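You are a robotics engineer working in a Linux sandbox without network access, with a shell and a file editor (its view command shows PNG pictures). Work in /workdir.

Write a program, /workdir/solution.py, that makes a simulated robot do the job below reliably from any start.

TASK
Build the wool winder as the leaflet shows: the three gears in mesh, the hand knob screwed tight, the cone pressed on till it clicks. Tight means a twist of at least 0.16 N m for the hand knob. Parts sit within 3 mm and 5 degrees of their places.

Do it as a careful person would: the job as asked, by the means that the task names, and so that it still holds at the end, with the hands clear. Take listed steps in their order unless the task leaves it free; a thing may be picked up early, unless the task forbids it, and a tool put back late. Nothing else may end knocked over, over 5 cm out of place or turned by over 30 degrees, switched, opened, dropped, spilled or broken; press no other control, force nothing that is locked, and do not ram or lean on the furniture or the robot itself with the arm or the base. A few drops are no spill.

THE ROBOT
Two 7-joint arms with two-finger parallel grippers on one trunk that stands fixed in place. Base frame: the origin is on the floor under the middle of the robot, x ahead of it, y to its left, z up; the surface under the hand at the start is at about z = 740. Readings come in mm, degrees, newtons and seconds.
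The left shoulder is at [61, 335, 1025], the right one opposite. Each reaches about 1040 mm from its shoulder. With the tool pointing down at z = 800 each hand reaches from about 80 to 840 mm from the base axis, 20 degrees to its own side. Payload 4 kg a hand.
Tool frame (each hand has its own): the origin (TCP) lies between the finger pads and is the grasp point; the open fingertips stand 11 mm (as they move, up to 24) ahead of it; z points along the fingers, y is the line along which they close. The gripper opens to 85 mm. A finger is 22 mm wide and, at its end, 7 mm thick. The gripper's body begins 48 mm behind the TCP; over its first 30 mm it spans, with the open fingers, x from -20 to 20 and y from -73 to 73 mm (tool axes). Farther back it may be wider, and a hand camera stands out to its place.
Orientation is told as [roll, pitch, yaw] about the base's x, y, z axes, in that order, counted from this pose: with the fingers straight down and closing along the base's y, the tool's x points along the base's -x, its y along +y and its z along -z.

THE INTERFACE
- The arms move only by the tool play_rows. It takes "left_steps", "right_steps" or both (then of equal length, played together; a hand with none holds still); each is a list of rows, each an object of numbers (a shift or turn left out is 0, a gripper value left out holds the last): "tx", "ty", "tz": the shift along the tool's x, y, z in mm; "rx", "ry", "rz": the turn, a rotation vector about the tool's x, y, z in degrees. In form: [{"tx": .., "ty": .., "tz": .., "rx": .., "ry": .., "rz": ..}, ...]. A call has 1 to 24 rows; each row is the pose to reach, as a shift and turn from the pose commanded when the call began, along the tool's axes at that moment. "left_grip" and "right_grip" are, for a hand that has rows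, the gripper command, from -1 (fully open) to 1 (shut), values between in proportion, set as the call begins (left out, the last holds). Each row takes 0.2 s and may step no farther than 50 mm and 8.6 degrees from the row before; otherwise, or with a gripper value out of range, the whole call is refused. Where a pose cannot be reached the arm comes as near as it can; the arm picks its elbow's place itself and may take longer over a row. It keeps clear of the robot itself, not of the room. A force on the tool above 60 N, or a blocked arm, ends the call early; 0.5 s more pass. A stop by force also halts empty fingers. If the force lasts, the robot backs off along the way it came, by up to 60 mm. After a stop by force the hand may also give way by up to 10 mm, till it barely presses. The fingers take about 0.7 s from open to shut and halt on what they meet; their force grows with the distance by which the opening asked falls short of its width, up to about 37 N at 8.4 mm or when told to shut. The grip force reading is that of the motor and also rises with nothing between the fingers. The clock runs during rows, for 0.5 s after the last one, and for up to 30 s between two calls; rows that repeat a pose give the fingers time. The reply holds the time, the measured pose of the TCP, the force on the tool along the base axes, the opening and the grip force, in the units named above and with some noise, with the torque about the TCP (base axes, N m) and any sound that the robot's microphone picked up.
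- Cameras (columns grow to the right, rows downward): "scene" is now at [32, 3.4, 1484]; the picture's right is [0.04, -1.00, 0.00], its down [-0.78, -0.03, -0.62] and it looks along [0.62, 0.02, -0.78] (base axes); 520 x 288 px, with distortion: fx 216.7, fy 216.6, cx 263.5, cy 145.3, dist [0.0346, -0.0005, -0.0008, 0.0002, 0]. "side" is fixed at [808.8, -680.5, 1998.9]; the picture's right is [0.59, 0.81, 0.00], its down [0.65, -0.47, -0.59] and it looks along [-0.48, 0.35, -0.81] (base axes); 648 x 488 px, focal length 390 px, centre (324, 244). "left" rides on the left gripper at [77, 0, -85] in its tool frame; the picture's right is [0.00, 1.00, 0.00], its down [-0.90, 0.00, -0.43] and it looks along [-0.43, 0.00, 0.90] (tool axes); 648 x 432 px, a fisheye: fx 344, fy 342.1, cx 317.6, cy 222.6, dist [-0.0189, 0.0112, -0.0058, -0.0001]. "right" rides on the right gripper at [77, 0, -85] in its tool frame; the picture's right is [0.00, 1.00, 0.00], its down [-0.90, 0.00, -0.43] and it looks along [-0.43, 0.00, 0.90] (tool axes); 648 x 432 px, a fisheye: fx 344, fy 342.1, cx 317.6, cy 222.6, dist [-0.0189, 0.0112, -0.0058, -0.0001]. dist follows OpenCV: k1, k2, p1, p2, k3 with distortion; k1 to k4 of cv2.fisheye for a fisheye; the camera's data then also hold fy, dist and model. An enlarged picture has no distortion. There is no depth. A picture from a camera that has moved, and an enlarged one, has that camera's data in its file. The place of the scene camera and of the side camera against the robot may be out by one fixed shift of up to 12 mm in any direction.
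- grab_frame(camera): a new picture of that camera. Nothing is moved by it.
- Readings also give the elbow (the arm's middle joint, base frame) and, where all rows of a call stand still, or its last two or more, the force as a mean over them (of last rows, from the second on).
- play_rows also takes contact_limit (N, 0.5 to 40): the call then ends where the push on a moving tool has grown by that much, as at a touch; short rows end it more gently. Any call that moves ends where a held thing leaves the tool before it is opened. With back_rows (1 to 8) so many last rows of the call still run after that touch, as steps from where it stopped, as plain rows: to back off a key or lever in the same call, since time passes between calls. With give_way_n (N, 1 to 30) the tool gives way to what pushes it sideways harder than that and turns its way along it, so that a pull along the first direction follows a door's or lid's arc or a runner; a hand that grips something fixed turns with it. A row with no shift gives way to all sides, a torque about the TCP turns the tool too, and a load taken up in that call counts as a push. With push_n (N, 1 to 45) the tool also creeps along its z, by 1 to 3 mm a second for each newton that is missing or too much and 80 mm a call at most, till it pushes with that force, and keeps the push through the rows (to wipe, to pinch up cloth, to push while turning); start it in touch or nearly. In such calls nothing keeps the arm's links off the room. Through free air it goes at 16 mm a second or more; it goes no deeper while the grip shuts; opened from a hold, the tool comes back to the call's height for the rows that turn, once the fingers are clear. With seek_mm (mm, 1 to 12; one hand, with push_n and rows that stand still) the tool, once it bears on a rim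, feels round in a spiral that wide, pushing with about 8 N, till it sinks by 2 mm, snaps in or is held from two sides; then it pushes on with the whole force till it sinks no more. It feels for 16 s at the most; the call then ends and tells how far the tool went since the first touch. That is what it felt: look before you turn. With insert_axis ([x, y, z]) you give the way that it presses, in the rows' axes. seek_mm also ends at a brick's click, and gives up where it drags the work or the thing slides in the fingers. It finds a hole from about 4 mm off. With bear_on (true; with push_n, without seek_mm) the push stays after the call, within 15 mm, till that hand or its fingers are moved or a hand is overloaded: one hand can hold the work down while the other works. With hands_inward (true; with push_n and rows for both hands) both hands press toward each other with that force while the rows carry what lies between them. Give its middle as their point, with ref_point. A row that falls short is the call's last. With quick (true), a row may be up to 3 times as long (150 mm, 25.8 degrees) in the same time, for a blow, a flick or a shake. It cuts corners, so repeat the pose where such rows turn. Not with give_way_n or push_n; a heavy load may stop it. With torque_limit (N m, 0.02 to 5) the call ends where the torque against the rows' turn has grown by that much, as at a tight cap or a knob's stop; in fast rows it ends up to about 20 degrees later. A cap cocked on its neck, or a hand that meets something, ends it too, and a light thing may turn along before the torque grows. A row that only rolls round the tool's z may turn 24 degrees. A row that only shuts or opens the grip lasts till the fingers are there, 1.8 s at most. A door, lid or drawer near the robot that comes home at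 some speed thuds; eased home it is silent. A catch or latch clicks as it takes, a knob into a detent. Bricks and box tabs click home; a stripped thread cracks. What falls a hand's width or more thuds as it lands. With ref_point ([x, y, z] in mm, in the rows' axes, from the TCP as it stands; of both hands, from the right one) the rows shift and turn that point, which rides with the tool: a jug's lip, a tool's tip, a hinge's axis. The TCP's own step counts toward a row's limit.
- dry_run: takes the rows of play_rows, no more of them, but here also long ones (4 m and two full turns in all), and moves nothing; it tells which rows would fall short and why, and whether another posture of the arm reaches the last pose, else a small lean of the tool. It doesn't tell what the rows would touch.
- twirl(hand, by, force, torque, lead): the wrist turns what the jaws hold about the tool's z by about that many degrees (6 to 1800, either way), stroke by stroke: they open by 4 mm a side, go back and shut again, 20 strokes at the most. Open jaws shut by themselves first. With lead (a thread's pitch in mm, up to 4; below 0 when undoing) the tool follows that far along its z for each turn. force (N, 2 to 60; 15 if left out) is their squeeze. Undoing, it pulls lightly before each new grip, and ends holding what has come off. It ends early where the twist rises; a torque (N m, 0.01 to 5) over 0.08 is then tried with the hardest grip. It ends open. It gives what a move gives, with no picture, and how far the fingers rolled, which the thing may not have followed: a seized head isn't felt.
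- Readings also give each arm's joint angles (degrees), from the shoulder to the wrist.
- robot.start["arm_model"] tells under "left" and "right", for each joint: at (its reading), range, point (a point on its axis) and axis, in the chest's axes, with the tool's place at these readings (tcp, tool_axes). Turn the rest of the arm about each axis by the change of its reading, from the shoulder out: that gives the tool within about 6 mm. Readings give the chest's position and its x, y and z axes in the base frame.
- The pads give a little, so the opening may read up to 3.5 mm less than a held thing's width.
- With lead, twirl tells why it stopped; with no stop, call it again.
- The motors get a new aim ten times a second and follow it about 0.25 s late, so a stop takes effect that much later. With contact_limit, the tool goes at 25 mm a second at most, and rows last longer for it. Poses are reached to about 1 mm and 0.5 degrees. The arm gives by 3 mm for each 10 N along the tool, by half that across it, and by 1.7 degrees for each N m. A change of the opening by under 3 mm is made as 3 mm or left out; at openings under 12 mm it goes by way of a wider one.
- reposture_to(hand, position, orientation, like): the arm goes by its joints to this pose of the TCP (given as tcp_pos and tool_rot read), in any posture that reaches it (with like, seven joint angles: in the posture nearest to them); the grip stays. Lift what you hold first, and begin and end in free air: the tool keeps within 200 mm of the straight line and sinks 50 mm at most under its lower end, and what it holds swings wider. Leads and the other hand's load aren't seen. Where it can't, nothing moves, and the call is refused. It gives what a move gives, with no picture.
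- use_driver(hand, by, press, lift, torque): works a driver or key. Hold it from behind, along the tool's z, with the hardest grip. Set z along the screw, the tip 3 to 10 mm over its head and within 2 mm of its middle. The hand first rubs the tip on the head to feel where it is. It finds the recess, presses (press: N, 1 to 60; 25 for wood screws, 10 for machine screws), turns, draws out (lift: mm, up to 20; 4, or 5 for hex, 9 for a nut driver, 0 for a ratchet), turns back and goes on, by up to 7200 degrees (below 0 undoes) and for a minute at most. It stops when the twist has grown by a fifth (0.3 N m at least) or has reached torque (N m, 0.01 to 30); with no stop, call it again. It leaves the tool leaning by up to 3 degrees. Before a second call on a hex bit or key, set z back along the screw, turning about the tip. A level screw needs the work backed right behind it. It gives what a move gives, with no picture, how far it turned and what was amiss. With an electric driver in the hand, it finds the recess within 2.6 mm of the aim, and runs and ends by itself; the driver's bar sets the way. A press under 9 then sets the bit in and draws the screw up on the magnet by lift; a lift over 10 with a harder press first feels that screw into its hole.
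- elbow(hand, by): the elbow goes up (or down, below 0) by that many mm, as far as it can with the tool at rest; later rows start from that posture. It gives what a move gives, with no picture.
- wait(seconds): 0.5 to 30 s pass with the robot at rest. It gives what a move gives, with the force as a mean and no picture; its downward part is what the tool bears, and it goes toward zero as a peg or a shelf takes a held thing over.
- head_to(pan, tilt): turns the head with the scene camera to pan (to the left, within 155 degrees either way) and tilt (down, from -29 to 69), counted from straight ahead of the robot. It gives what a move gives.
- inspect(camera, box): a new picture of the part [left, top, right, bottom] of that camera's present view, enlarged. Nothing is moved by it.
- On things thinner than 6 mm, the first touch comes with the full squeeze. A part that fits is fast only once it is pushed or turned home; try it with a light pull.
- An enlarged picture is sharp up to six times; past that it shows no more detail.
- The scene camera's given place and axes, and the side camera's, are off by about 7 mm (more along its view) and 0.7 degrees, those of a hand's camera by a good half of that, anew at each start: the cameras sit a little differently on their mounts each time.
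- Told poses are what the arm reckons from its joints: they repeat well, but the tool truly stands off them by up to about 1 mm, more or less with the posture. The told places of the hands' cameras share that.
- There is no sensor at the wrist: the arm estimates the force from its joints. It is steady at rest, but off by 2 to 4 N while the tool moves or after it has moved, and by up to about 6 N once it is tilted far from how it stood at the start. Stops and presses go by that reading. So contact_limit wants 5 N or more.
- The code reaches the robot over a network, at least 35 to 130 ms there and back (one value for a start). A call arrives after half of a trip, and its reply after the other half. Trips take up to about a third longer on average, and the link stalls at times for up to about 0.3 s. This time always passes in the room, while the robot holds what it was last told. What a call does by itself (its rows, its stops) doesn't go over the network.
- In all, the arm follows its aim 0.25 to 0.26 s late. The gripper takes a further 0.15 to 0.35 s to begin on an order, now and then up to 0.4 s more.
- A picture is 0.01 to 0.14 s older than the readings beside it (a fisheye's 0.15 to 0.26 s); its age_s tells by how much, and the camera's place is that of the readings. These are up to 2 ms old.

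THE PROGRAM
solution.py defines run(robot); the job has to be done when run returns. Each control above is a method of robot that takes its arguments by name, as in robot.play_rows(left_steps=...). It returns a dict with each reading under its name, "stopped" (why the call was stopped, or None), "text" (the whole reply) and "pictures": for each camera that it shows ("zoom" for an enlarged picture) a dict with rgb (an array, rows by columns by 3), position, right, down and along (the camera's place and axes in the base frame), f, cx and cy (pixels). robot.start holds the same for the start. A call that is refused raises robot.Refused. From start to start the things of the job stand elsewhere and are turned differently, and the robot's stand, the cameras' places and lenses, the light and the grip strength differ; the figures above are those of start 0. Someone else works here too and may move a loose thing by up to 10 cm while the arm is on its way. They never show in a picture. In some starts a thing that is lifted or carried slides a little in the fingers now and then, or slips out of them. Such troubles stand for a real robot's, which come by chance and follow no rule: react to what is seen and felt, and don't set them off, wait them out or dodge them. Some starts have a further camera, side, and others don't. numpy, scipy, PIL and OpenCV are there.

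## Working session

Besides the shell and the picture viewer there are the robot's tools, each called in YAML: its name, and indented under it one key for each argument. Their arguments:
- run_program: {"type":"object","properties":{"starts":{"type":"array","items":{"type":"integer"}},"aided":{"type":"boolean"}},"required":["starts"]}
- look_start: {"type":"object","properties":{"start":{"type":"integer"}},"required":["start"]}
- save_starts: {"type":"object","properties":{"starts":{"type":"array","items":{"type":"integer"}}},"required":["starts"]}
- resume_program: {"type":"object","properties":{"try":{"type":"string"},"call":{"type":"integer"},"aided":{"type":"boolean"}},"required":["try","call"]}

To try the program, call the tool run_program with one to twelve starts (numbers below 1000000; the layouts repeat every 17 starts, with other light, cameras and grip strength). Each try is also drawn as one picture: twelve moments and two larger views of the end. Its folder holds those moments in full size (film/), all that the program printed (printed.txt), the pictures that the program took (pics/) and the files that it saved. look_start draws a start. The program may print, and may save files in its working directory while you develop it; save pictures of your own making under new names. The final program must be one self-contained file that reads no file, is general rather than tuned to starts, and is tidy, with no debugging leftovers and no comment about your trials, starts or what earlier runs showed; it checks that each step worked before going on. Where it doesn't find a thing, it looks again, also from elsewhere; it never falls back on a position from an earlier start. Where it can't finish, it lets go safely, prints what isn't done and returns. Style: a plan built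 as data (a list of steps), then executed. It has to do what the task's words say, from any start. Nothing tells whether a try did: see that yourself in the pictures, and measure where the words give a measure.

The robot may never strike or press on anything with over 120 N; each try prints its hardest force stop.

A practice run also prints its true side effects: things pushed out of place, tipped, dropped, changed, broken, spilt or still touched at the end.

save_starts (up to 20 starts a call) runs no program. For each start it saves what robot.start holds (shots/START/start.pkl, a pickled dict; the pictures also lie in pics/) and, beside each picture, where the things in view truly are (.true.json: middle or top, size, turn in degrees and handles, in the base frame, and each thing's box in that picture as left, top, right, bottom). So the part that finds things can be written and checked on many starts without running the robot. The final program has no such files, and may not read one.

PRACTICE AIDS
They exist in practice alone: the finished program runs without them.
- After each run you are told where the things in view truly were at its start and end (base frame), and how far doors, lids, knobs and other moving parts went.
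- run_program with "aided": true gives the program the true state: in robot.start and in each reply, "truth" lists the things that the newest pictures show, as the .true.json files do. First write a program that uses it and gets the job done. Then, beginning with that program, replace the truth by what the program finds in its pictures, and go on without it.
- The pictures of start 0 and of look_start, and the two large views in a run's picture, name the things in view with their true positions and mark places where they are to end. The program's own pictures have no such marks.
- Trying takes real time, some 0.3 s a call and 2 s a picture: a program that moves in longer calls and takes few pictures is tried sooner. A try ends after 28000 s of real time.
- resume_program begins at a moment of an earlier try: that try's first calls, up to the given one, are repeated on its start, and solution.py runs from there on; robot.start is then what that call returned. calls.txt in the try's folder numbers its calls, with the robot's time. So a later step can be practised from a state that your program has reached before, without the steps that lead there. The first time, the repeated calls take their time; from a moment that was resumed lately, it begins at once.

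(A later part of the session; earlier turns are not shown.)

```bash
cd /workdir; cat src/00_head.py src/10_shapes.py src/20_parts.py
```

```text
"""Builds the wool winder: finds each part by its edges, takes it, and seats it on the base."""
import copy
import math
from dataclasses import dataclass
from functools import cached_property, lru_cache
from itertools import product

import cv2
import numpy as np
from scipy.spatial import cKDTree
from scipy.spatial.transform import Rotation

TABLE = 740.0
BOARD = 8.0
UP = np.array([0.0, 0.0, 1.0])
HANDS = ("left", "right")


class Trouble(Exception):
    """A step did not work out."""


# ---------------------------------------------------------------- geometry

def unit(v):
    v = np.asarray(v, float)
    return v / (np.linalg.norm(v, axis=-1, keepdims=True) + 1e-12)


def turn(vector):
    """Rotation matrix of a rotation vector in degrees."""
    return cv2.Rodrigues(np.radians(np.asarray(vector, float)))[0]


def turn_of(matrix):
    """Rotation vector, in degrees, of a rotation matrix."""
    return Rotation.from_matrix(matrix).as_rotvec(degrees=True)


def heading(degrees):
    return np.array([math.cos(math.radians(degrees)), math.sin(math.radians(degrees)), 0.0])


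def bearing(v):
    return math.degrees(math.atan2(v[1], v[0]))


def angle_between(a, b):
    return math.degrees(math.acos(np.clip(unit(a) @ unit(b), -1, 1)))


def swing(a, b):
    """The shortest rotation that takes direction a to direction b."""
    axis = np.cross(a, b)
    if np.linalg.norm(axis) < 1e-9:
        axis = np.cross(a, [1.0, 0.3, 0.0])
    return turn(unit(axis) * angle_between(a, b))


def wrap(value, period=360.0):
    return (value + period / 2) % period - period / 2


class Pose:
    """A place p and axes R (as columns)."""

    def __init__(self, p=(0, 0, 0), R=None):
        self.p = np.array(p, float)
        self.R = np.eye(3) if R is None else np.array(R, float)

    def __call__(self, points):
        return np.asarray(points, float) @ self.R.T + self.p

    def __mul__(self, other):
        return Pose(self(other.p), self.R @ other.R)

    def inverse(self):
        return Pose(-self.R.T @ self.p, self.R.T)

    def local(self, points):
        return (np.asarray(points, float) - self.p) @ self.R

    def shifted(self, by):
        return Pose(self.p + by, self.R)

    def turned(self, matrix, about=None):
        about = self.p if about is None else about
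        return Pose(about + matrix @ (self.p - about), matrix @ self.R)

    @property
    def axis(self):
        return self.R[:, 2]

    @property
    def tilt(self):
        return angle_between(self.axis, UP)

    @property
    def yaw(self):
        return bearing((swing(self.axis, UP) @ self.R)[:, 0])


# ---------------------------------------------------------------- shapes

def along_lines(starts, ends, spacing):
    """Points and directions along straight lines."""
    points, directions = [], []
    for a, b in zip(np.asarray(starts, float), np.asarray(ends, float)):
        n = max(1, round(np.linalg.norm(b - a) / spacing))
        points.append(a + np.outer((np.arange(n) + 0.5) / n, b - a))
        directions.append(np.tile(unit(b - a), (n, 1)))
    return np.vstack(points), np.vstack(directions)


class Lathe:
    """A turned body. Its profile (r, z) runs from the bottom, outwards, up and inwards again."""

    GRID = 8.0

    def __init__(self, profile, at=(0.0, 0.0)):
        self.profile = np.array(profile, float)
        self.at = np.array([*at, 0.0])
        self.low = self.profile[:, 1].min()
        self.surface_line = along_lines(self.profile[:-1], self.profile[1:], 0.5)[0]
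        cells = (self.profile - (0, self.low)) * self.GRID
        section = np.zeros((int(cells[:, 1].max()) + 3, int(cells[:, 0].max()) + 3), np.uint8)
        cv2.fillPoly(section, [np.round(cells).astype(np.int32)], 1)
        self.section = cv2.erode(section, np.ones((3, 3), np.uint8)).astype(bool)
        self.section[0] = False

    def contains(self, points):
        q = points - self.at
        row = np.clip((q[..., 2] - self.low) * self.GRID + 0.5, 0, self.section.shape[0] - 1)
        column = np.minimum(np.hypot(q[..., 0], q[..., 1]) * self.GRID + 0.5, self.section.shape[1] - 1)
        return self.section[row.astype(int), column.astype(int)]

    def edges(self, eye, spacing, coarse):
        """Rims, and the outline as it is seen from the eye."""
        eye = eye - self.at
        found, last = [], np.array([-9.0, -9.0])
        for corner in self.profile:
            r, z = corner
            if r <= 0 or (coarse and np.linalg.norm(corner - last) < 2.2):
                continue
            last = corner
            a = np.linspace(0, 2 * np.pi, max(10, round(2 * np.pi * r / spacing)), endpoint=False)
            found.append((np.c_[r * np.cos(a), r * np.sin(a), np.full(len(a), z)],
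                          np.c_[-np.sin(a), np.cos(a), np.zeros(len(a))]))
        for (r0, z0), (r1, z1) in zip(self.profile, self.profile[1:]):
            if z1 - z0 < 1.9:
                continue
            cosine = (r0 + (r1 - r0) / (z1 - z0) * (eye[2] - z0)) / (math.hypot(eye[0], eye[1]) + 1e-9)
            if abs(cosine) < 0.97:
                for side in (-1, 1):
                    out = heading(bearing(eye) + side * math.degrees(math.acos(cosine)))
                    found.append(along_lines([out * r0 + UP * z0], [out * r1 + UP * z1], spacing * 0.7))
        return np.vstack([p for p, _ in found]) + self.at, np.vstack([d for _, d in found])

    def surface(self, spacing):
        rims = along_lines(self.profile[:-1], self.profile[1:], spacing)[0]
        rings = []
        for r, z in np.vstack([rims, self.profile]):
            a = np.linspace(0, 2 * np.pi, max(1, round(2 * np.pi * r / spacing)), endpoint=False)
            rings.append(np.c_[r * np.cos(a), r * np.sin(a), np.full(len(a), z)])
        return np.vstack(rings) + self.at


class Teeth:
    """A toothed disc. The flank lists (radius, half width) from root to tip; a tooth lies on x."""

    def __init__(self, count, flank, low, high):
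        self.count, self.flank, self.low, self.high = count, np.array(flank, float), low, high
        self.root, self.radius = self.flank[0, 0], self.flank[-1, 0]
        tooth = np.vstack([self.flank * (1, -1), self.flank[::-1]])
        tooth = np.c_[np.sqrt(tooth[:, 0] ** 2 - tooth[:, 1] ** 2), tooth[:, 1], np.zeros(len(tooth))]
        self.outline = np.vstack([tooth @ turn(UP * 360 * k / count).T for k in range(count)])
        self.samples = {}

    def contains(self, points):
        r = np.hypot(points[..., 0], points[..., 1])
        inside = (points[..., 2] > self.low + 0.1) & (points[..., 2] < self.high - 0.1) & (r < self.radius - 0.1)
        q, r = points[inside], r[inside]
        off = np.abs(wrap(np.arctan2(q[:, 1], q[:, 0]), 2 * np.pi / self.count)) * r
        inside[inside] = (r < self.root - 0.1) | (off < np.interp(r, *self.flank.T) - 0.1)
        return inside

    def edges(self, eye, spacing, coarse):
        if spacing not in self.samples:
            self.samples[spacing] = along_lines(self.outline, np.roll(self.outline, -1, 0), spacing)
        points, directions = self.samples[spacing]
        if coarse:
            flanks = np.abs(np.sum(unit(points) * directions, 1)) > 0.7
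            points, directions = points[flanks][::3], directions[flanks][::3]
        tips = self.outline[np.hypot(*self.outline[:, :2].T) > self.radius - 0.01][::2 if coarse else 1]
        sideways = np.abs(unit(eye)[2]) < 0.85
        posts = along_lines(tips + UP * self.low, tips + UP * self.high, spacing * 3)
        return (np.vstack([points + UP * self.high, points + UP * self.low] + [posts[0]] * int(sideways)),
                np.vstack([directions, directions] + [posts[1]] * int(sideways)))

    def surface(self, spacing):
        return Lathe([(0, self.low), (self.radius, self.low), (self.radius, self.high), (0, self.high)]).surface(spacing)


class Box:
    """A box between two corners; its edges are those of its outline on the table."""

    def __init__(self, least, most):
        self.least, self.most = np.minimum(least, most).astype(float), np.maximum(least, most).astype(float)

    def contains(self, points):
        return ((points > self.least + 0.2) & (points < self.most - 0.2)).all(-1)

    def edges(self, eye, spacing, coarse):
        corners = np.where([(1, 1, 0), (0, 1, 0), (0, 0, 0), (1, 0, 0)], self.most, self.least)
        points, directions = along_lines(corners, np.roll(corners, 1, 0), spacing * 3)
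        facing = np.sum(np.cross(UP, directions) * (eye - points), 1) > 0
        return points + np.outer(~facing, UP * (self.most - self.least)), directions

    def surface(self, spacing):
        ticks = [np.linspace(a, b, math.ceil((b - a) / spacing) + 1) for a, b in zip(self.least, self.most)]
        points = np.stack(np.meshgrid(*ticks), -1).reshape(-1, 3)
        return points[~self.contains(points)]


class Shape:
    """Solids that make up one thing; z runs up along its axis from its foot. Veils only hide edges."""

    def __init__(self, *solids, veils=(), spacing=3.0):
        self.solids, self.veils = solids, tuple(veils)
        self.teeth = next((s.count for s in solids if isinstance(s, Teeth)), 0)
        self.round = len(solids) == 1 and isinstance(solids[0], Lathe)
        self.cloud = np.vstack([s.surface(spacing) for s in solids])
        self.height = self.cloud[:, 2].max()
        self.radius = np.hypot(*self.cloud[:, :2].T).max()
        self.middle = UP * (self.height + self.cloud[:, 2].min()) / 2
        self.size = np.linalg.norm(self.cloud - self.middle, axis=1).max()

    @property
    def body(self):
        return next(s for s in self.solids if isinstance(s, Lathe))

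    def contains(self, points):
        return np.logical_or.reduce([s.contains(points) for s in self.solids + self.veils])

    def width(self, low, high):
        """The greatest diameter of its turned middle, or of its teeth, between two heights."""
        radii, heights = self.body.surface_line.T
        teeth = [s.radius for s in self.solids if isinstance(s, Teeth) and s.high > low]
        return 2 * max([*radii[(heights >= low) & (heights <= high)], *teeth])

    def hides(self, points, eye):
        """Which points, given in the shape's axes, it hides from the eye."""
        way = unit(eye - points)
        nearest = np.sum((self.middle - points) * way, 1)
        chord = self.size ** 2 - np.sum((points + nearest[:, None] * way - self.middle) ** 2, 1)
        hidden = (chord > 0) & (nearest + np.sqrt(np.abs(chord)) > 0)
        steps = np.maximum(nearest - np.sqrt(np.abs(chord)), 0)[hidden, None]
        steps = steps + np.r_[0.6, 1.5, np.arange(3.0, min(2 * self.size, 120), 3.0)]
        hidden[hidden] = self.contains(points[hidden, None] + steps[..., None] * way[hidden, None]).any(1)
        return hidden

    def edges(self, eye, spacing, coarse=False):
        """Points and directions of the edges that the eye sees, all in the shape's axes."""
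        found = [s.edges(eye, spacing, coarse) for s in self.solids]
        points, directions = np.vstack([p for p, _ in found]), np.vstack([d for _, d in found])
        seen = ~self.hides(points, eye) & (np.abs(np.sum(unit(eye - points) * directions, 1)) < 0.93)
        return points[seen], directions[seen]


class Easel:
    """A board that leans back, along y, on a flat foot."""

    round = False

    def __init__(self, half_width, half_depth, height, lean):
        self.half_width, self.half_depth, self.height = half_width, half_depth, height
        self.slope = math.tan(math.radians(lean))
        self.middle, self.size = UP * height / 2, math.hypot(half_width, half_depth, height / 2)
        across, up = (a.ravel() for a in np.meshgrid(np.linspace(-1, 1, 85), np.linspace(0, 1, 60)))
        face = self.face(across, up)
        back = face[:, 1].max() * up + half_depth * (1 - up)
        self.cloud = np.vstack([face, np.c_[face[:, 0], back, face[:, 2]]])

    def face(self, across, up):
        """Points of the board; its width runs from -1 to 1 and its height from 0 to 1."""
        across, up = (a.ravel() for a in np.broadcast_arrays(across, up))
        return np.c_[across * self.half_width, up * self.height * self.slope - self.half_depth, up * self.height]

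    def hides(self, points, eye):
        normal, corner = np.array([0.0, -1.0, self.slope]), self.face(0.0, 0.0)[0]
        share = (corner - points) @ normal / ((eye - points) @ normal + 1e-9)
        x, _, z = (points + share[:, None] * (eye - points)).T
        return (share > 0.005) & (share < 1) & (np.abs(x) < self.half_width) & (z > 0) & (z < self.height)

    def edges(self, eye, spacing, coarse=False):
        board = self.face([-1, 1, 1, -1], [0, 0, 1, 1])
        foot = np.array([(-1, -1, 0), (-1, 1, 0), (1, 1, 0), (1, -1, 0)]) * (self.half_width, self.half_depth, 0)
        points, directions = along_lines([*board, *foot[:3]], [*np.roll(board, 1, 0), *foot[1:]], spacing * 5)
        seen = ~self.hides(points, eye)
        return points[seen], directions[seen]


PLATE, SEAT, PEG = 14.0, 16.0, 15.0
CRANK_X, IDLER_X, SPINDLE_X, SOCKET_X = -67.5, 7.5, 43.5, 110.5
WASHER = [(0, PLATE), (11, PLATE), (11, SEAT - 1), (10, SEAT), (5, SEAT)]
BORE = Lathe([(0, 0), (6, 0)])
SHORT_POST = WASHER + [(5, 36.8), (3.8, 38), (0, 38)]
SHAPES = {
    "base": Shape(
        Box((-129.5, -49.5, 0), (129.5, 49.5, PLATE - 0.6)),
        Lathe(WASHER + [(5, 62.5), (4.2, 63.3), (3.7, 63.3), (4, 76.9), (2.9, 78), (0, 78)], (CRANK_X, 0)),
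        Lathe(SHORT_POST, (IDLER_X, 0)),
        Lathe(SHORT_POST, (SPINDLE_X, 0)),
        Lathe([(0, PLATE), (12, PLATE), (12, 29), (11.1, 30), (6.1, 30), (5.4, 29.3), (5.4, 16), (0, 16)], (SOCKET_X, 0))),
    "crank gear": Shape(
        Teeth(36, [(50.35, 2.65), (54.1, 1.9), (56.65, 0.75)], 0, 12),
        Lathe([(5.3, 12), (12, 12), (12, 41.1), (11, 42), (6, 42), (5.3, 41.4)]),
        BORE,
        Lathe([(0, 12), (4.9, 12), (4.9, 16), (8, 19.5), (8, 37.7), (5, 42), (0, 42)], (-41, 0))),
    "idler gear": Shape(
        Teeth(14, [(17.35, 2.3), (21.1, 1.9), (23.65, 0.75)], 0, 12),
        Lathe([(5.3, 12), (10, 12), (10, 24.1), (9, 25), (6, 25), (5.3, 24.4)]),
        BORE),
    "spindle gear": Shape(
        Teeth(10, [(11.35, 2.2), (15.1, 1.9), (17.65, 0.75)], 0, 12),
        Lathe([(5.3, 12), (10.5, 12), (10.5, 25), (10.5, 27.7), (9.2, 29), (7, 29), (7, 59.7), (5.7, 61), (0, 61)]),
        BORE),
    "thrust ring": Shape(Lathe([(5.35, 0.7), (6, 0), (12.45, 0), (13, 0.7), (13, 4.2), (12.45, 5), (6, 5), (5.35, 4.3)])),
    "hand knob": Shape(Lathe([(4.4, 0), (8.8, 0), (8.8, 5.8), (13.9, 6), (13.9, 14.8), (13.1, 16), (4.4, 16)])),
    "platter": Shape(Lathe([(7.4, 0), (40.1, 0), (41.1, 0.9), (41.1, 4.8), (40.1, 6), (16, 6), (16, 18.8), (15, 20), (8, 20),
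                            (7.4, 19.3)])),
    "winding cone": Shape(Lathe([(7.2, 1), (8.4, 0), (16.8, 0), (18.2, 1), (13.6, 80.6), (14.9, 87), (11.9, 90), (0, 90)])),
    "yarn guide": Shape(Lathe([(0, 0), (3.8, 0), (5, 1.2), (5, 16), (7, 16), (8, 17), (8, 60), (11, 60), (11, 65), (7, 69),
                               (7, 72), (11, 76), (11, 81), (9, 83), (0, 83)])),
    "gear board": Shape(Box((-95, -110, 0), (95, 110, BOARD))),
    "parts board": Shape(
        Box((-95, -110, 0), (95, 110, BOARD)),
        Lathe([(0, BOARD), (8.5, BOARD), (8.5, PEG), (4, PEG), (4, 22), (2.8, 23), (0, 23)], (55, 0)),
        Lathe([(0, BOARD), (12.6, BOARD), (12.6, 24), (11.8, 25), (5.5, 25)], (60, 70))),
    "leaflet": Easel(210, 96, 265, lean=30),
}


@dataclass(frozen=True)
class Part:
    """Where a part belongs on the base, and how the fingers take it."""
    post: float         # the place of its axis along the base
    seat: float         # the height of its foot when it is home
    entry: float        # the height of its foot when it meets its post
    tips: tuple         # heights above its foot for the fingertips, in a grip from above
    sides: tuple = ()   # heights above its foot for a grip from the side
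    unders: tuple = ()  # heights above its foot for the fingertips, when it lies upside down
    leans: tuple = ()   # tilts at which it likes to rest, each with the number of directions to try
    rest: float = 0.0   # how far above its seat it stops till it is screwed home


PARTS = {
    "crank gear": Part(CRANK_X, seat=SEAT, entry=78, tips=(19, 26), leans=((8, 6),)),
    "idler gear": Part(IDLER_X, seat=SEAT, entry=38, tips=(13.5, 17), sides=(6,), unders=(19, 11),
                       leans=((18, 8), (136, 12), (180, 1))),
    "spindle gear": Part(SPINDLE_X, seat=SEAT, entry=38, tips=(36, 46), sides=(44, 51, 26, 6), unders=(19,), leans=((86, 36), (102, 36))),
    "thrust ring": Part(CRANK_X, seat=SEAT + 42, entry=78, tips=(-1.5, 0.6), sides=(2.5,), leans=((20, 8), (90, 12))),
    "hand knob": Part(CRANK_X, seat=SEAT + 48, entry=78, tips=(4, 9.5), sides=(10,), unders=(14, 11),
                      leans=((20, 8), (68, 16), (90, 16), (180, 1)), rest=7.5),
    "platter": Part(SPINDLE_X, seat=SEAT + 29, entry=SEAT + 61, tips=(8, 12), sides=(3,), unders=(14, 7),
                    leans=((11, 8), (151, 12), (180, 1))),
    "winding cone": Part(SPINDLE_X, seat=SEAT + 49, entry=SEAT + 61, tips=(57,), sides=(45, 58, 32), unders=(25,), leans=((93, 48),)),
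    "yarn guide": Part(SOCKET_X, seat=SEAT, entry=30, tips=(59,), sides=(70.5, 44), unders=(40,), leans=((90, 60),)),
}
OUTLINES = {"crank gear": Shape(*SHAPES["crank gear"].solids[:-1])}
```

```bash
cd /workdir; cat src/30_fit.py src/35_search.py
```

```text
# ---------------------------------------------------------------- pictures

class View:
    """A picture and its camera. The mount is the camera's true pose in its told axes."""

    def __init__(self, picture, mount=None, frame=None):
        self.picture = picture
        self.rgb = picture["rgb"]
        self.height, self.width = self.rgb.shape[:2]
        self.focal = np.array([picture["f"], picture.get("fy", picture["f"])], float)
        self.centre = np.array([picture["cx"], picture["cy"]], float)
        self.dist = picture.get("dist")
        axes = np.array([picture["right"], picture["down"], picture["along"]], float).T
        self.told = Pose(picture["position"], Rotation.from_matrix(axes).as_matrix())
        if frame:
            self.told = frame.inverse() * self.told
        self.mount = mount
        self.remount()
        self.tone = cv2.GaussianBlur(np.log(self.rgb.astype(np.float32) + 14), (0, 0), 0.9)
        self.blockers = []

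    def remount(self):
        self.camera = self.told * self.mount if self.mount else self.told

    def bend(self, r):
        """Distance from the picture's centre, in focal lengths, of a ray whose slope is r."""
        if self.dist is None:
            return r
        k = self.dist
        if self.picture.get("model") == "fisheye":
            a = np.arctan(r)
            return a * (1 + k[0] * a ** 2 + k[1] * a ** 4 + k[2] * a ** 6 + k[3] * a ** 8)
        r = np.minimum(r, 3.0)
        return r * (1 + k[0] * r ** 2 + k[1] * r ** 4)

    def project(self, points):
        q = self.camera.local(points)
        slope = q[..., :2] / np.maximum(q[..., 2:], 1.0)
        r = np.linalg.norm(slope, axis=-1, keepdims=True) + 1e-9
        return self.centre + self.focal * slope * self.bend(r) / r

    def rays(self, pixels):
        bent = (np.asarray(pixels, float) - self.centre) / self.focal
        r = np.linalg.norm(bent, axis=-1, keepdims=True) + 1e-9
        slopes = np.tan(np.linspace(0, 1.24, 600))
        slope = bent / r * (r if self.dist is None else np.interp(r, self.bend(slopes), slopes))
        return unit(np.concatenate([slope, np.ones_like(r)], -1)) @ self.camera.R.T

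    def on_level(self, pixels, z):
        rays = self.rays(pixels)
        return self.camera.p + rays * ((z - self.camera.p[2]) / np.minimum(rays[..., 2:], -0.05))

    def scale(self, point):
        """Pixels to the millimetre at a point."""
        way = unit(point - self.camera.p)
        across = unit(np.cross(way, self.camera.R[:, 1]))
        steps = self.project(point + np.array([across, np.cross(way, across)])) - self.project(point)
        return math.sqrt(abs(np.linalg.det(steps))) + 1e-6

    def shows(self, points, margin=3):
        u, v = self.project(points).T
        seen = (u > margin) & (v > margin) & (u < self.width - margin) & (v < self.height - margin)
        for shape, pose in self.blockers:
            seen &= ~shape.hides(pose.local(points), pose.local(self.camera.p))
        return seen

    def steps_across(self, pixels, normals, reach):
        """Offsets and strengths of the steps in colour along each normal."""
        offsets = np.arange(-reach - 2, reach + 3, dtype=np.float32)
        line = pixels[:, None] + offsets[:, None] * normals[:, None]
        tangents = (normals[:, ::-1] * (1, -1))[:, None]
        tone = sum(cv2.remap(self.tone, (line + s * tangents).astype(np.float32), None, cv2.INTER_LINEAR,
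                             borderMode=cv2.BORDER_REPLICATE) for s in (-1.5, 0, 1.5)) / 3
        slope = np.linalg.norm(tone[:, 2:] - tone[:, :-2], axis=2)
        before, here, after = slope[:, :-2], slope[:, 1:-1], slope[:, 2:]
        floor = 0.02 + 2.5 * np.percentile(slope, 30)
        strength = (here > before) * (here >= after) * here ** 3 / (here ** 3 + floor ** 3)
        shift = (after - before) / (2 * (2 * here - before - after) + 1e-6)
        return offsets[2:-2] + np.clip(shift, -0.5, 0.5), strength


class Trace:
    """The edges of a shape in one view, with the steps in colour that lie near them."""

    def __init__(self, view, shape, pose, reach):
        self.view, self.pose, self.scale = view, pose, min(view.scale(pose(shape.middle)), 16.0)
        self.near = max(0.24 * self.scale, 0.8)
        self.spacing = 1.5 if shape.size < 50 and self.scale > 1.6 else 2.5
        points, directions = shape.edges(pose.local(view.camera.p), self.spacing)
        seen = view.shows(pose(points))
        self.points, directions = points[seen], directions[seen]
        self.usable = len(self.points) >= 12
        if self.usable:
            self.pixels = view.project(pose(self.points))
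            tangents = unit(view.project(pose(self.points + 0.05 * directions)) - self.pixels)
            self.normals = tangents[:, ::-1] * (1, -1)
            self.offsets, self.strengths = view.steps_across(self.pixels, self.normals, math.ceil(reach * self.scale) + 2)

    @cached_property
    def shares(self):
        """What each point counts for: less where many fall on the same bit of the picture."""
        stretch = self.spacing * self.scale
        a, b = cKDTree(self.pixels).query_pairs(stretch, output_type="ndarray").T
        apart = self.pixels[a] - self.pixels[b]
        overlap = ((1 - np.linalg.norm(apart, axis=1) / stretch) * np.sum(self.normals[a] * self.normals[b], 1) ** 2
                   * np.exp(-0.5 * (np.sum(apart * self.normals[a], 1) / self.near) ** 2))
        return 1 / (1 + np.bincount(np.r_[a, b], np.r_[overlap, overlap], len(self.pixels)))

    def across(self, world):
        return np.sum((self.view.project(world) - self.pixels) * self.normals, 1)

    def gradient(self, world):
        return np.stack([self.across(world + 0.05 * e) - self.across(world) for e in np.eye(3)], 1) / 0.05

    def pull(self, pose, blur):
        """For each edge point: where it is, its gradient, how far off the step is, and its weight."""
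        world = pose(self.points)
        sigma = max(blur * self.scale, 0.7)
        gaps = self.offsets - self.across(world)[:, None]
        odds = self.strengths * np.exp(-0.5 * (gaps / sigma) ** 2)
        total = odds.sum(1)
        weight = self.shares * total / (total + 0.15) / sigma ** 2 * 120 / max(self.shares.sum(), 120)
        return world, self.gradient(world), (odds * gaps).sum(1) / (total + 1e-9), weight

    def match(self, pose):
        """The share of the edges that the picture bears out, in every direction, less what chance would give."""
        if not self.usable:
            return 0.0
        gaps = self.offsets - self.across(pose(self.points))[:, None]
        hit, *beside = ((self.strengths * np.exp(-0.5 * ((gaps - s) / self.near) ** 4)).max(1)
                        for s in (0, -3 * self.near, 3 * self.near))
        borne = hit - 0.5 * np.mean(beside, 0)
        facing = (np.array([heading(a)[:2] for a in range(0, 180, 20)]) @ self.normals.T) ** 4 * self.shares
        weakest = np.min(facing @ borne / (facing.sum(1) + 1.0))
        return math.sqrt(max(np.average(borne, weights=self.shares), 0) * max(weakest, 0))

    def nudged(self, middle, slack):
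        """The pose near the traced one whose edges lie best on the steps, found by ever finer random trials."""
        world = self.pose(self.points)
        gradient = self.gradient(world)
        rows = np.c_[gradient, np.radians(np.cross(world - middle, gradient))]
        shares, reach = self.shares / self.shares.sum(), self.offsets.shape[1] // 2
        ticks = np.arange(-reach, reach + 0.1, 0.5)
        table = np.stack([(self.strengths * np.exp(-0.5 * ((self.offsets - t) / self.near) ** 2)).max(1) for t in ticks], 1)
        table[:, [0, -1]] = 0
        firmness = np.diag(np.array(slack, float) ** -2)
        spread = np.linalg.cholesky(np.linalg.inv(rows.T @ (rows * shares[:, None]) / (0.6 * self.scale) ** 2 + 2 * firmness))
        random, best = np.random.default_rng(0), np.zeros((1, 6))
        for width in (1.0, 0.55, 0.3, 0.17, 0.1):
            trials = np.vstack([best, random.choice(best, 900) + width * random.normal(size=(900, 6)) @ spread.T])
            cells = np.clip(np.round(2 * (trials @ rows.T + reach)), 0, len(ticks) - 1).astype(int)
            scores = table[np.arange(len(rows)), cells] @ shares - 0.005 * np.sum(trials @ firmness * trials, 1)
            best = trials[np.argsort(-scores)[:round(40 * width)]]
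        return self.pose.turned(turn(best[0, 3:]), middle).shifted(best[0, :3])


def fit(shape, pose, views, slack, blurs=(1.5, 0.7, 0.3, 0.15), mount=None):
    """Moves a pose till the shape's edges lie on those in the views; gives it and its match.

    The slack tells how far (mm, degrees) it may be off along and about the axes. Each view may
    be off a little by itself, most along its line of sight. A given mount, that of the views'
    camera, is fitted as well, in place.
    """
    spread = np.r_[slack, [4.0] * 3, [0.5] * 3] if mount else np.r_[slack, [1e-4] * 6]
    firmness = np.diag(np.r_[spread ** -2.0, np.zeros(3 * len(views))])
    firmness[3:6, 3:6] += 1e5 * shape.round * np.outer(pose.axis, pose.axis)
    for k, view in enumerate(views):
        sight = pose(shape.middle) - view.camera.p
        depth = 0.04 * sight / min(shape.size, 60)
        firmness[12 + 3 * k:15 + 3 * k, 12 + 3 * k:15 + 3 * k] = np.linalg.inv(0.04 * np.eye(3) + np.outer(depth, depth))
    moved = np.zeros(len(firmness))
    drifts = moved[12:].reshape(-1, 3)
    if mount:
        moved[6:12] = np.r_[mount.p, turn_of(mount.R)]
    traces = []
    for blur in blurs:
        traces = [Trace(view, shape, pose.shifted(drift), max(3 * blur, 1.0)) for view, drift in zip(views, drifts)]
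        for _ in range(5):
            normal, side = firmness.copy(), -firmness @ moved
            middle = pose(shape.middle)
            for k, trace in enumerate(traces):
                if not trace.usable:
                    continue
                world, gradient, gap, weight = trace.pull(pose.shifted(drifts[k]), blur)
                camera = trace.view.camera
                rows = np.zeros((len(gap), len(moved)))
                rows[:, 0:3] = rows[:, 12 + 3 * k:15 + 3 * k] = gradient
                rows[:, 3:6] = np.radians(np.cross(world - middle, gradient))
                rows[:, 6:9] = -gradient @ camera.R
                rows[:, 9:12] = -np.radians(np.cross(world - camera.p, gradient) @ camera.R)
                normal += rows.T @ (rows * weight[:, None])
                side += rows.T @ (gap * weight)
            step = np.linalg.solve(normal, side)
            moved += step
            pose = pose.turned(turn(step[3:6]), middle).shifted(step[:3])
            if mount:
                mount.p, mount.R = moved[6:9].copy(), turn(moved[9:12])
                for view in views:
                    view.remount()
    matches = [trace.match(pose.shifted(drift)) for trace, drift in zip(traces, drifts)]
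    return pose, float(np.average(matches, weights=[len(trace.points) + 1e-6 for trace in traces]))


def match_of(fitted):
    return fitted[1]


def best_fit(shape, pose, view, slack, blurs=(1.5, 0.7), attempts=4):
    """As fit, from several starts: edges may lie on their neighbours' steps, and teeth on the gaps."""
    fine, random = (0.3, 0.15), np.random.default_rng(0)

    def nudge(start):
        trace = Trace(view, shape, start, 3.0)
        nudged = trace.nudged(start(shape.middle), slack) if trace.usable else start
        return Pose(nudged.p, swing(start.axis, nudged.axis) @ start.R) if shape.round else nudged

    found, start = [fit(shape, nudge(pose), [view], slack, fine)], pose
    for attempt in range(attempts):
        rough = [fit(shape, start, [view], slack, blurs + fine)]
        if shape.teeth and rough[0][1] < 0.58:
            turns = [rough[0][0] * Pose(R=turn(UP * 90 * k / shape.teeth)) for k in (1, -1, 2)]
            rough += [fit(shape, turned, [view], slack, blurs[-2:] + fine) for turned in turns]
        found += rough + [fit(shape, nudge(max(rough, key=match_of)[0]), [view], slack, fine)]
        if max(match for _, match in found) > 0.54:
            break
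        jolt = 0.5 * random.normal(size=6) * slack
        start = pose.turned(swing(pose.axis, turn(jolt[3:]) @ pose.axis), pose(shape.middle)).shifted(jolt[:3])
    return max(found, key=match_of)

# ---------------------------------------------------------------- searching a picture

ANY_LEANS = [(lean, max(1, round(20 * math.sin(math.radians(lean))))) for lean in range(15, 181, 15)]

# Log red/green and log blue/green of each part in the hands' cameras: the mean, and how far it strays.
TINTS = {
    "crank gear": ((0.3, -0.5), (0.11, 0.14)),
    "idler gear": ((0.1, -0.27), (0.09, 0.12)),
    "spindle gear": ((0.27, -0.76), (0.18, 0.22)),
    "thrust ring": ((0.32, -0.82), (0.11, 0.18)),
    "hand knob": ((0.07, -0.17), (0.1, 0.13)),
    "platter": ((0.35, -0.55), (0.1, 0.15)),
    "winding cone": ((-0.11, 0.15), (0.19, 0.22)),
    "yarn guide": ((0.04, -0.21), (0.12, 0.14)),
}


def stances(name, leans):
    """The axes of a part at some tilts, each in a number of directions."""
    shape = SHAPES[name]
    spins = [turn(UP * 120 * k / shape.teeth) for k in range(3)] if shape.teeth else [np.eye(3)]
    return [turn(UP * 360 * k / count) @ turn((0, lean, 0)) @ spin for lean, count in leans for k in range(count)
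            for spin in spins[:3 if abs(lean - 90) > 35 else 1] if lean <= 90 or name != "thrust ring"]


def resting(shape, axes, point, floor):
    """The pose with these axes whose middle is over a point and whose lowest point is on a floor."""
    pose = Pose(point - axes @ shape.middle, axes)
    return pose.shifted(UP * (floor - pose(shape.cloud[::5])[:, 2].min()))


class Search:
    """Matches the outlines of things against one view."""

    BINS = 8

    def __init__(self, view, floor):
        self.view, self.floor = view, floor
        middle = view.on_level([view.width / 2, view.height / 2], floor)
        self.shrink = min(1.0, 1.3 / view.scale(middle))
        tone = cv2.resize(np.log(view.rgb.astype(np.float32) + 14), None, fx=self.shrink, fy=self.shrink,
                          interpolation=cv2.INTER_AREA)
        self.tone = cv2.GaussianBlur(tone, (0, 0), 0.7)
        gx, gy = (cv2.Sobel(self.tone, cv2.CV_32F, *d) / 4 for d in ((1, 0), (0, 1)))
        xx, yy, xy = (gx * gx).sum(2), (gy * gy).sum(2), (gx * gy).sum(2)
        floor = (0.04 + 3 * np.percentile(np.sqrt(xx + yy), 30)) ** 2
        self.edges = []
        for a in np.arange(self.BINS) * np.pi / self.BINS:
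            across = (xx - yy) * np.float32(math.cos(2 * a)) + xy * np.float32(2 * math.sin(2 * a))
            edge = np.maximum(across / (xx + yy + 1e-9), 0) ** 2 * (xx + yy) / (xx + yy + floor)
            self.edges.append(cv2.GaussianBlur(edge, (0, 0), 0.8) - 0.6 * cv2.GaussianBlur(edge, (0, 0), 4))

    def to_view(self, cells):
        return (np.asarray(cells) + 0.5) / self.shrink - 0.5

    def to_cells(self, pixels):
        return (pixels + 0.5) * self.shrink - 0.5

    def place(self, shape, axes, cell):
        """The pose of a thing that rests with these axes and has its middle at a cell."""
        height = resting(shape, axes, np.zeros(3), self.floor)(shape.middle)[2]
        return Pose(self.view.on_level(self.to_view(cell), height) - axes @ shape.middle, axes)

    def slide(self, shape, pose, reach, keep=90):
        """The best score of a pose's outline when slid over the picture, and the slide, in cells."""
        points, directions = shape.edges(pose.local(self.view.camera.p), 2.5 if shape.size < 40 else 4.0, coarse=True)
        chosen = np.unique(np.linspace(0, len(points) - 1, keep).astype(int))
        pixels = self.view.project(pose(points[chosen]))
        tangents = self.view.project(pose(points[chosen] + 0.05 * directions[chosen])) - pixels
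        bins = np.round(np.arctan2(tangents[:, 0], -tangents[:, 1]) / np.pi * self.BINS).astype(int) % self.BINS
        total = np.zeros((2 * reach + 1, 2 * reach + 1), np.float32)
        height, width = self.tone.shape[:2]
        for (u, v), k in zip(np.round(self.to_cells(pixels)).astype(int) - reach, bins):
            top, left = max(v, 0), max(u, 0)
            bottom, right = min(v + 2 * reach + 1, height), min(u + 2 * reach + 1, width)
            if top < bottom and left < right:
                total[top - v:bottom - v, left - u:right - u] += self.edges[k][top:bottom, left:right]
        row, column = np.unravel_index(total.argmax(), total.shape)
        return total[row, column] / len(chosen), np.array([column, row]) - reach

    def around(self, name, leans, point, reach, keep=4):
        """The likeliest poses of a thing whose middle lies within some millimetres of a point."""
        shape = OUTLINES.get(name, SHAPES[name])
        cell = np.round(self.to_cells(self.view.project(point))).astype(int)
        found = []
        for axes in stances(name, leans):
            score, slide = self.slide(shape, self.place(shape, axes, cell), math.ceil(reach * self.shrink * self.view.scale(point)))
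            found.append((score, axes, cell + slide))
        kept = []
        for _, axes, middle in sorted(found, key=lambda f: -f[0]):
            if len(kept) < 2 * keep and all(angle_between(axes[:, 2], other.axis) > 14 for _, other in kept):
                score, slide = self.slide(shape, self.place(shape, axes, middle), 4, keep=200)
                kept.append((score, self.place(shape, axes, middle + slide)))
        return [pose for _, pose in sorted(kept, key=lambda f: -f[0])[:keep]]


def turn_to_handle(pose, view):
    """The crank gear's pose, turned by whole teeth so that its red handle lies where the view shows it."""
    gear = SHAPES["crank gear"]
    handle = gear.solids[-1].at + np.outer(np.arange(22, 42, 4), UP)

    def redness(turned):
        tone = cv2.remap(view.tone, view.project(turned(handle)).astype(np.float32)[None], None, cv2.INTER_LINEAR)[0]
        return np.mean(tone[:, 0] + tone[:, 2] - 2 * tone[:, 1])

    turns = [pose * Pose(R=turn(UP * 360 * k / gear.teeth)) for k in range(gear.teeth)]
    reds = np.array([redness(turned) for turned in turns])
    return turns[int(np.argmax(np.roll(reds, 1) + 1.5 * reds + np.roll(reds, -1)))]


def off_colour(name, pose, view):
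    """A malus for a pose at which the view does not show the part's tint."""
    points = pose(SHAPES[name].cloud[::3])
    points = points[view.shows(points)]
    if len(points) == 0:
        return 1.0
    tone = cv2.remap(view.tone, view.project(points).astype(np.float32)[None], None, cv2.INTER_LINEAR)[0]
    mean, spread = TINTS[name]
    return 0.3 * max(np.max(np.abs(np.median(tone[:, ::2] - tone[:, 1:2], 0) - mean) / spread) - 1, 0)


def identify(name, view, point, reach, floor):
    """The pose of a part near a point in a view, and its match."""
    shape, search, best = OUTLINES.get(name, SHAPES[name]), Search(view, floor), (-math.inf, None, 0.0)
    for leans in ([(0, 1), *PARTS[name].leans], ANY_LEANS):
        for start in search.around(name, leans, point, reach):
            pose, match = best_fit(shape, start, view, (6, 6, 8, 12, 12, 12), (2.2, 1.4, 0.7), attempts=1)
            sunk = max(TABLE - 3 - pose(shape.cloud)[:, 2].min(), 0)
            match -= off_colour(name, pose, view) + 0.02 * sunk
            trace = Trace(view, shape, pose, 1.0)
            length = trace.shares.sum() * trace.spacing if trace.usable else 1.0
            match *= min(length / (5 * shape.size), 1.0)
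            log("  cand", name, pose(shape.middle), pose.tilt, match, (match - 0.25) * length, length / shape.size)
            if (match - 0.25) * length > best[0]:
                best = ((match - 0.25) * length, pose, match)
        if best[2] > 0.54:
            break
    _, pose, match = best
    if name == "thrust ring" and pose.tilt > 90:
        pose = pose.turned(turn(180 * pose.R[:, 0]), pose(shape.middle))
    return (turn_to_handle(pose, view) if name == "crank gear" else pose), match
```

```bash
cd /workdir; cat src/38_survey.py src/60_bench.py
```

```text
# ---------------------------------------------------------------- surveying the table by colour

# Log red/green, log blue/green and log green, each against the table top's: the mean and the spread.
PAINTS = {
    "table": ((0.0, 0.0, -0.1), (0.022, 0.035, 0.22)),
    "green": ((-0.15, -0.14, -0.6), (0.05, 0.05, 0.22)),
    "wood": ((0.16, -0.27, 0.1), (0.03, 0.05, 0.2)),
    "tan": ((0.29, -0.38, 0.0), (0.04, 0.06, 0.17)),
    "brown": ((0.37, -0.46, -0.38), (0.045, 0.07, 0.16)),
    "brass": ((0.32, -0.8, -0.55), (0.08, 0.18, 0.4)),
    "cream": ((0.09, -0.12, 0.08), (0.03, 0.04, 0.22)),
    "white": ((0.04, -0.03, 0.48), (0.04, 0.05, 0.17)),
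    "black": ((0.06, -0.03, -0.98), (0.04, 0.06, 0.22)),
    "blue": ((-0.25, 0.41, -0.38), (0.08, 0.1, 0.3)),
    "red": ((0.8, -0.1, -0.9), (0.2, 0.15, 0.35)),
}
# For each part: its paints, the radius of the patch that they make, and the heights where that may be.
PATCHES = {
    "crank gear": (("tan",), 46, (20,)),
    "idler gear": (("cream", "white"), 18, (22,)),
    "spindle gear": (("brass",), 15, (20,)),
    "thrust ring": (("brass",), 12, (18, 6)),
    "hand knob": (("black",), 13, (18,)),
    "platter": (("brown",), 37, (15,)),
    "winding cone": (("blue",), 20, (24, 55)),
    "yarn guide": (("white",), 11, (14, 82)),
}


def grid(half_x, half_y, z, step):
    ticks = [np.linspace(-half, half, round(2 * half / step) + 1) for half in (half_x, half_y)]
    return np.stack(np.meshgrid(*ticks, [z]), -1).reshape(-1, 3)


def border(half_x, half_y, z, step):
    corners = np.array([(1, 1, 1), (-1, 1, 1), (-1, -1, 1), (1, -1, 1)]) * (half_x, half_y, z)
    return along_lines(corners, np.roll(corners, 1, 0), step)[0]


def dots(places, z):
    return np.vstack([grid(6, 6, z, 6) + (x, y, 0) for x, y in places])


# For each big thing: paints, points where they are to be seen, and what that counts for.
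PATTERNS = {
    "leaflet": [
        (("cream", "wood"), SHAPES["leaflet"].face(np.linspace(-0.94, 0.94, 8)[:, None], np.linspace(0.04, 0.96, 5)), 1.0),
        (("cream", "wood"), grid(195, 60, 4, 65) + (0, 20, 0), 0.3),
        (("cream", "wood"), SHAPES["leaflet"].face([[-1.1], [1.1]], np.linspace(0.04, 0.96, 5)), -0.3),
        (("table",), grid(195, 0, 4, 50) - (0, 112, 0), 0.3)],
    "base": [
        (("green",), grid(122, 42, 14, 21), 1.0),
        (("green",), border(140, 60, 4, 24), -0.7),
        (("brass", "tan", "brown"), dots([(CRANK_X, 0), (IDLER_X, 0), (SPINDLE_X, 0)], 16), 0.15)],
    "gear board": [
        (("green",), grid(82, 97, 8, 24), 0.7),
        (("wood", "cream", "tan"), border(92, 107, 8, 16), 0.6),
        (("green",), border(104, 119, 4, 24), -0.5)],
    "parts board": [
        (("wood",), grid(88, 103, 8, 24), 1.0),
        (("wood",), border(104, 119, 4, 24), -0.7),
        (("brass", "tan", "brown"), dots([(55, 0), (60, 70)], 18), 0.15)],
}


class Survey:
    """Wide views, and charts of where each paint shows in them."""

    CELL = 4.0
    PLACES = np.stack(np.meshgrid(np.arange(200.0, 1100, CELL), np.arange(-800.0, 800, CELL), [TABLE], indexing="ij"), -1)[:, :, 0]

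    def __init__(self, views):
        self.views = views
        self.shares = [self.paints_of(view) for view in views]
        self.layers = {}

    def paints_of(self, view):
        """For each pixel: the share of each paint in it, and last whether it shows the room at all."""
        tone = cv2.GaussianBlur(np.log(view.rgb.astype(np.float32) + 6), (0, 0), 0.7)
        tint = np.stack([tone[..., 0] - tone[..., 1], tone[..., 2] - tone[..., 1], tone[..., 1]], -1)
        clear = np.ones(tint.shape[:2], np.uint8)
        for shape, pose in view.blockers:
            points = pose(shape.cloud)
            for (u, v), distance in zip(view.project(points), np.linalg.norm(points - view.camera.p, axis=1)):
                cv2.circle(clear, (int(u), int(v)), math.ceil(5 * view.focal[0] / distance), 0, -1)
        pixels = view.project(grid(230, 480, TABLE, 12) + (560, 0, 0)).astype(np.float32)[None]
        samples = cv2.remap(tint, pixels, None, cv2.INTER_NEAREST)[cv2.remap(clear, pixels, None, cv2.INTER_NEAREST) > 0]
        table = np.array([0.0, -0.15, np.median(samples[:, 2]) if len(samples) else 4.8])
        for spread in (2.5, 2.0, 1.5, 1.0, 1.0, 1.0):
            weights = np.exp(-0.5 * np.sum(((samples - table) / (0.04, 0.05, 0.25) / spread) ** 2, 1))
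            table = (weights @ samples + table) / (weights.sum() + 1)
        odds = np.stack([(1 + np.sum(((tint - np.float32(table + mean)) / np.float32(spread)) ** 2, -1) / 8) ** -5.5
                         for mean, spread in PAINTS.values()], -1)
        shares = odds / (odds.sum(-1, keepdims=True) + 0.004)
        return np.dstack([shares * clear[..., None], clear]).astype(np.float32)

    def chart(self, paints, height):
        """How much of these paints shows at a height above each place."""
        if height not in self.layers:
            points, total = self.PLACES + UP * height, 0
            for view, shares in zip(self.views, self.shares):
                seen = cv2.remap(shares, view.project(points).astype(np.float32), None, cv2.INTER_LINEAR)
                ahead = view.camera.local(points)[..., 2] > 0.4 * np.linalg.norm(points - view.camera.p, axis=-1)
                total = total + seen * np.float32(ahead * view.focal[0] / np.linalg.norm(points - view.camera.p, axis=-1))[..., None]
            self.layers[height] = total / (total[..., -1:] + 0.02)
        return sum(self.layers[height][..., list(PAINTS).index(paint)] for paint in paints)

    @cached_property
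    def table(self):
        """Which places lie on the table top."""
        bare = cv2.morphologyEx(np.uint8(self.chart(("table",), 0) > 0.5), cv2.MORPH_OPEN, np.ones((9, 9), np.uint8))
        top = np.zeros_like(bare)
        if bare.any():
            cv2.fillConvexPoly(top, cv2.convexHull(cv2.findNonZero(bare)), 1)
        return top

    def on_table(self, points, margin):
        """Which points lie on the table top, at least a margin from its edge."""
        cells = np.round((points - self.PLACES[0, 0]) / self.CELL).astype(int)
        return cv2.distanceTransform(self.table, cv2.DIST_L2, 3)[cells[:, 0], cells[:, 1]] * self.CELL > margin

    def sweep(self, name):
        """The pose on the table in which a big thing's pattern fits best, and its score."""
        pad, best = 75, (-math.inf, None)
        terms = []
        for paints, points, weight in PATTERNS[name]:
            charts = {z: np.pad(self.chart(paints, z) * (weight / len(points)), pad) for z in set(points[:, 2])}
            terms += [(charts[point[2]], point) for point in points]
        rows, columns = self.PLACES.shape[:2]
        stride = 3 if name == "leaflet" else 1
        for yaw in np.arange(0, 360, 4.0):
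            axes = turn(UP * yaw)
            cells = np.round(np.array([point for _, point in terms]) @ axes.T / self.CELL).astype(int) + pad
            score = sum(chart[i:i + rows:stride, j:j + columns:stride] for (chart, _), (i, j, _) in zip(terms, cells))
            if score.max() > best[0]:
                best = (float(score.max()), Pose(self.PLACES[::stride, ::stride].reshape(-1, 3)[score.argmax()], axes))
        return best[::-1]

    def spots(self, name, count):
        """The points where a part's colour stands out most, each with its score."""
        paints, radius, heights = PATCHES[name]
        found = []
        for height in heights:
            chart = self.chart(paints, height)
            patch, around = (cv2.GaussianBlur(chart, (0, 0), k * radius / self.CELL) for k in (0.5, 1.3))
            score = (patch - around) * self.table
            peaks = (score == cv2.dilate(score, np.ones((9, 9)))) & (score > 0.03)
            found += zip(score[peaks], self.PLACES[peaks] + UP * height)
        kept = []
        for score, point in sorted(found, key=lambda f: -f[0]):
            if all(np.linalg.norm((point - other)[:2]) > 25 for _, other in kept):
                kept.append((score, point))
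        return kept[:count]


# ---------------------------------------------------------------- what stands where

ABOVE_PARTS, ABOVE_ALL = TABLE + 100, TABLE + 280


class Bench:
    """Knows where the things are, and moves the hands among them."""

    def __init__(self, robot):
        self.link = Link(robot)
        self.hands = [Hand(self.link, side) for side in HANDS]
        self.places = {}
        self.last_seen = {}
        self.built = []
        self.misses = []
        self.used = []

    def other(self, hand):
        return self.hands[hand is self.hands[0]]

    def lose(self, name):
        """Notes that a part is no longer known to be where it was."""
        if name in self.places:
            self.last_seen[name] = self.places.pop(name)(SHAPES[name].middle)

    def height_on_post(self, name):
        """How far above its seat a part is; None unless it is on its post."""
        part, pose = PARTS[name], self.places[name]
        x, y, z = pose.p - self.seat_of(name).p
        sunk = part.entry - part.seat - z
        return z if math.hypot(x, y) < (8 if sunk > 5 else 2.8) and pose.tilt < 6 and z > -5 and sunk > -1.5 else None

    def accept(self, name):
        """Takes a seated part as a piece of the assembly."""
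        self.places[name] = self.seat_of(name, self.places[name].yaw - self.places["base"].yaw)
        self.built.append(name)
        self.misses.clear()
        self.used.clear()

    def relief(self, without=None, more=(), floor=TABLE, clouds=()):
        """The leaflet, which is only known roughly, is given a margin."""
        things = [(name, pose) for name, pose in self.places.items() if name != without] + list(more)
        if "leaflet" in self.places:
            things += [("leaflet", self.places["leaflet"].shifted(18 * heading(a))) for a in (0, 90, 180, 270)]
        clouds = [*clouds, *(pose(SHAPES[name].cloud) for name, pose in things)]
        return Relief(clouds, floor if "leaflet" in self.places else ABOVE_ALL)

    def assembly(self):
        """The base with the round bodies of the parts that are on it."""
        def seated(name, profile):
            return Lathe(np.add(profile, (0, PARTS[name].seat)), (PARTS[name].post, 0))

        discs = [seated(name, [(0, 0), (r, 0), (r, 11.5), (0, 11.5)])
                 for name in self.built if SHAPES[name].teeth for r in [SHAPES[name].radius]]
        return Shape(*SHAPES["base"].solids, *(seated(name, SHAPES[name].body.profile) for name in self.built),
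                     veils=discs, spacing=12.0)

    def seat_of(self, name, yaw=0.0):
        return self.places["base"] * Pose((PARTS[name].post, 0, PARTS[name].seat), turn(UP * yaw))

    def put_base(self, pose):
        for name in self.built:
            self.places[name] = pose * self.places["base"].inverse() * self.places[name]
        self.places["base"] = pose

    def travel(self, hand, goal, grip=None, floor=TABLE):
        """Takes a hand to a pose, over everything; the other hand stands aside first."""
        self.stand_aside(self.other(hand))
        self.carry(hand, goal, None if hand.holds else grip, floor)

    def stand_aside(self, hand, clouds=()):
        aside = Pose((400, 490 * hand.outward, 1110), attitude(100 * hand.outward))
        if hand.off(aside) > 20:
            self.carry(hand, aside, None, ABOVE_PARTS, clouds)

    def carry(self, hand, goal, grip, floor, clouds=()):
        for attempt in range(3):
            if attempt or hand.contorted:
                self.unwind(hand)
            rows = route(hand, self.relief(floor=floor, clouds=clouds), goal)
            if rows is None:
                log("NO ROUTE", hand.side, hand.aim.p, angles_of(hand.aim.R), goal.p, angles_of(goal.R))
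                continue
            stopped = hand.play(rows + [goal] * 3, grip)
            hand.settle()
            if not stopped and 3 < hand.off(goal) < 30:
                stopped = hand.line(goal, rest=3)
                hand.settle()
            if stopped:
                raise Trouble(f"the {hand.side} hand was stopped on its way: {stopped}")
            if hand.off(goal) < 6:
                hand.raise_elbow()
                return
            log("SHORT", hand.side, goal.p, hand.off(goal), self.link.reading[hand.side + "_joint angles"], [(k, v) for k, v in self.link.reading.items() if "reach" in k])
        raise Trouble(f"the {hand.side} hand does not get to {goal.p.round()}")

    def unwind(self, hand):
        """Goes up into free air and brings the arm into its plain posture there."""
        reach = (hand.pose.p - hand.shoulder) * (1, 1, 0)
        place = hand.shoulder + unit(reach) * np.clip(np.linalg.norm(reach), 380, 540) + UP * 130
        hand.rise(70, pace=30, rest=0)
        hand.line(Pose(place, hand.aim.R), pace=30)
        for yaw, lift in product((100, 180, 260), (0, 60)):
            if hand.reposture(Pose(place + UP * lift, attitude(bearing(reach) + yaw * hand.outward))):
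                break
        log("unwound", hand.side, hand.pose.p, yaw, lift, self.link.reading[hand.side + "_joint angles"])

    def vantages(self, hand, point, distance):
        """Poses of the tool from which its camera looks at a point, the handiest first."""
        relief, things, found = self.relief(floor=ABOVE_PARTS), self.relief(), []
        sight = turn((6, 0, 0)) @ UP
        for yaw in range(0, 360, 20):
            for pitch in (0, 15, -15, 30, -30):
                axes = attitude(yaw, pitch)
                tool = Pose(point - axes @ hand.lens(sight * distance), axes)
                strain, eye = hand.strain(tool), (tool * hand.lens).p
                if strain < 1 and relief.room_on_the_way(hand, tool) > 0 and not self.behind_leaflet(point, eye):
                    slant = abs(angle_between(eye - point, UP) - 18) / 15
                    found.append((strain + slant + 1.5 * things.screens(point, eye) + effort(hand, tool), tool))
        return sorted(found, key=lambda f: f[0])

    def behind_leaflet(self, point, eye):
        easel = self.places.get("leaflet")
        return easel is not None and SHAPES["leaflet"].hides(easel.local(point[None]), easel.local(eye))[0]


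def effort(hand, tool):
    """A cost for getting from the present pose to another."""
    twist = hand.posture(tool)[5] - hand.posture(hand.aim)[5]
    return abs(twist) / 400 + np.linalg.norm(tool.p - hand.aim.p) / 1500
```

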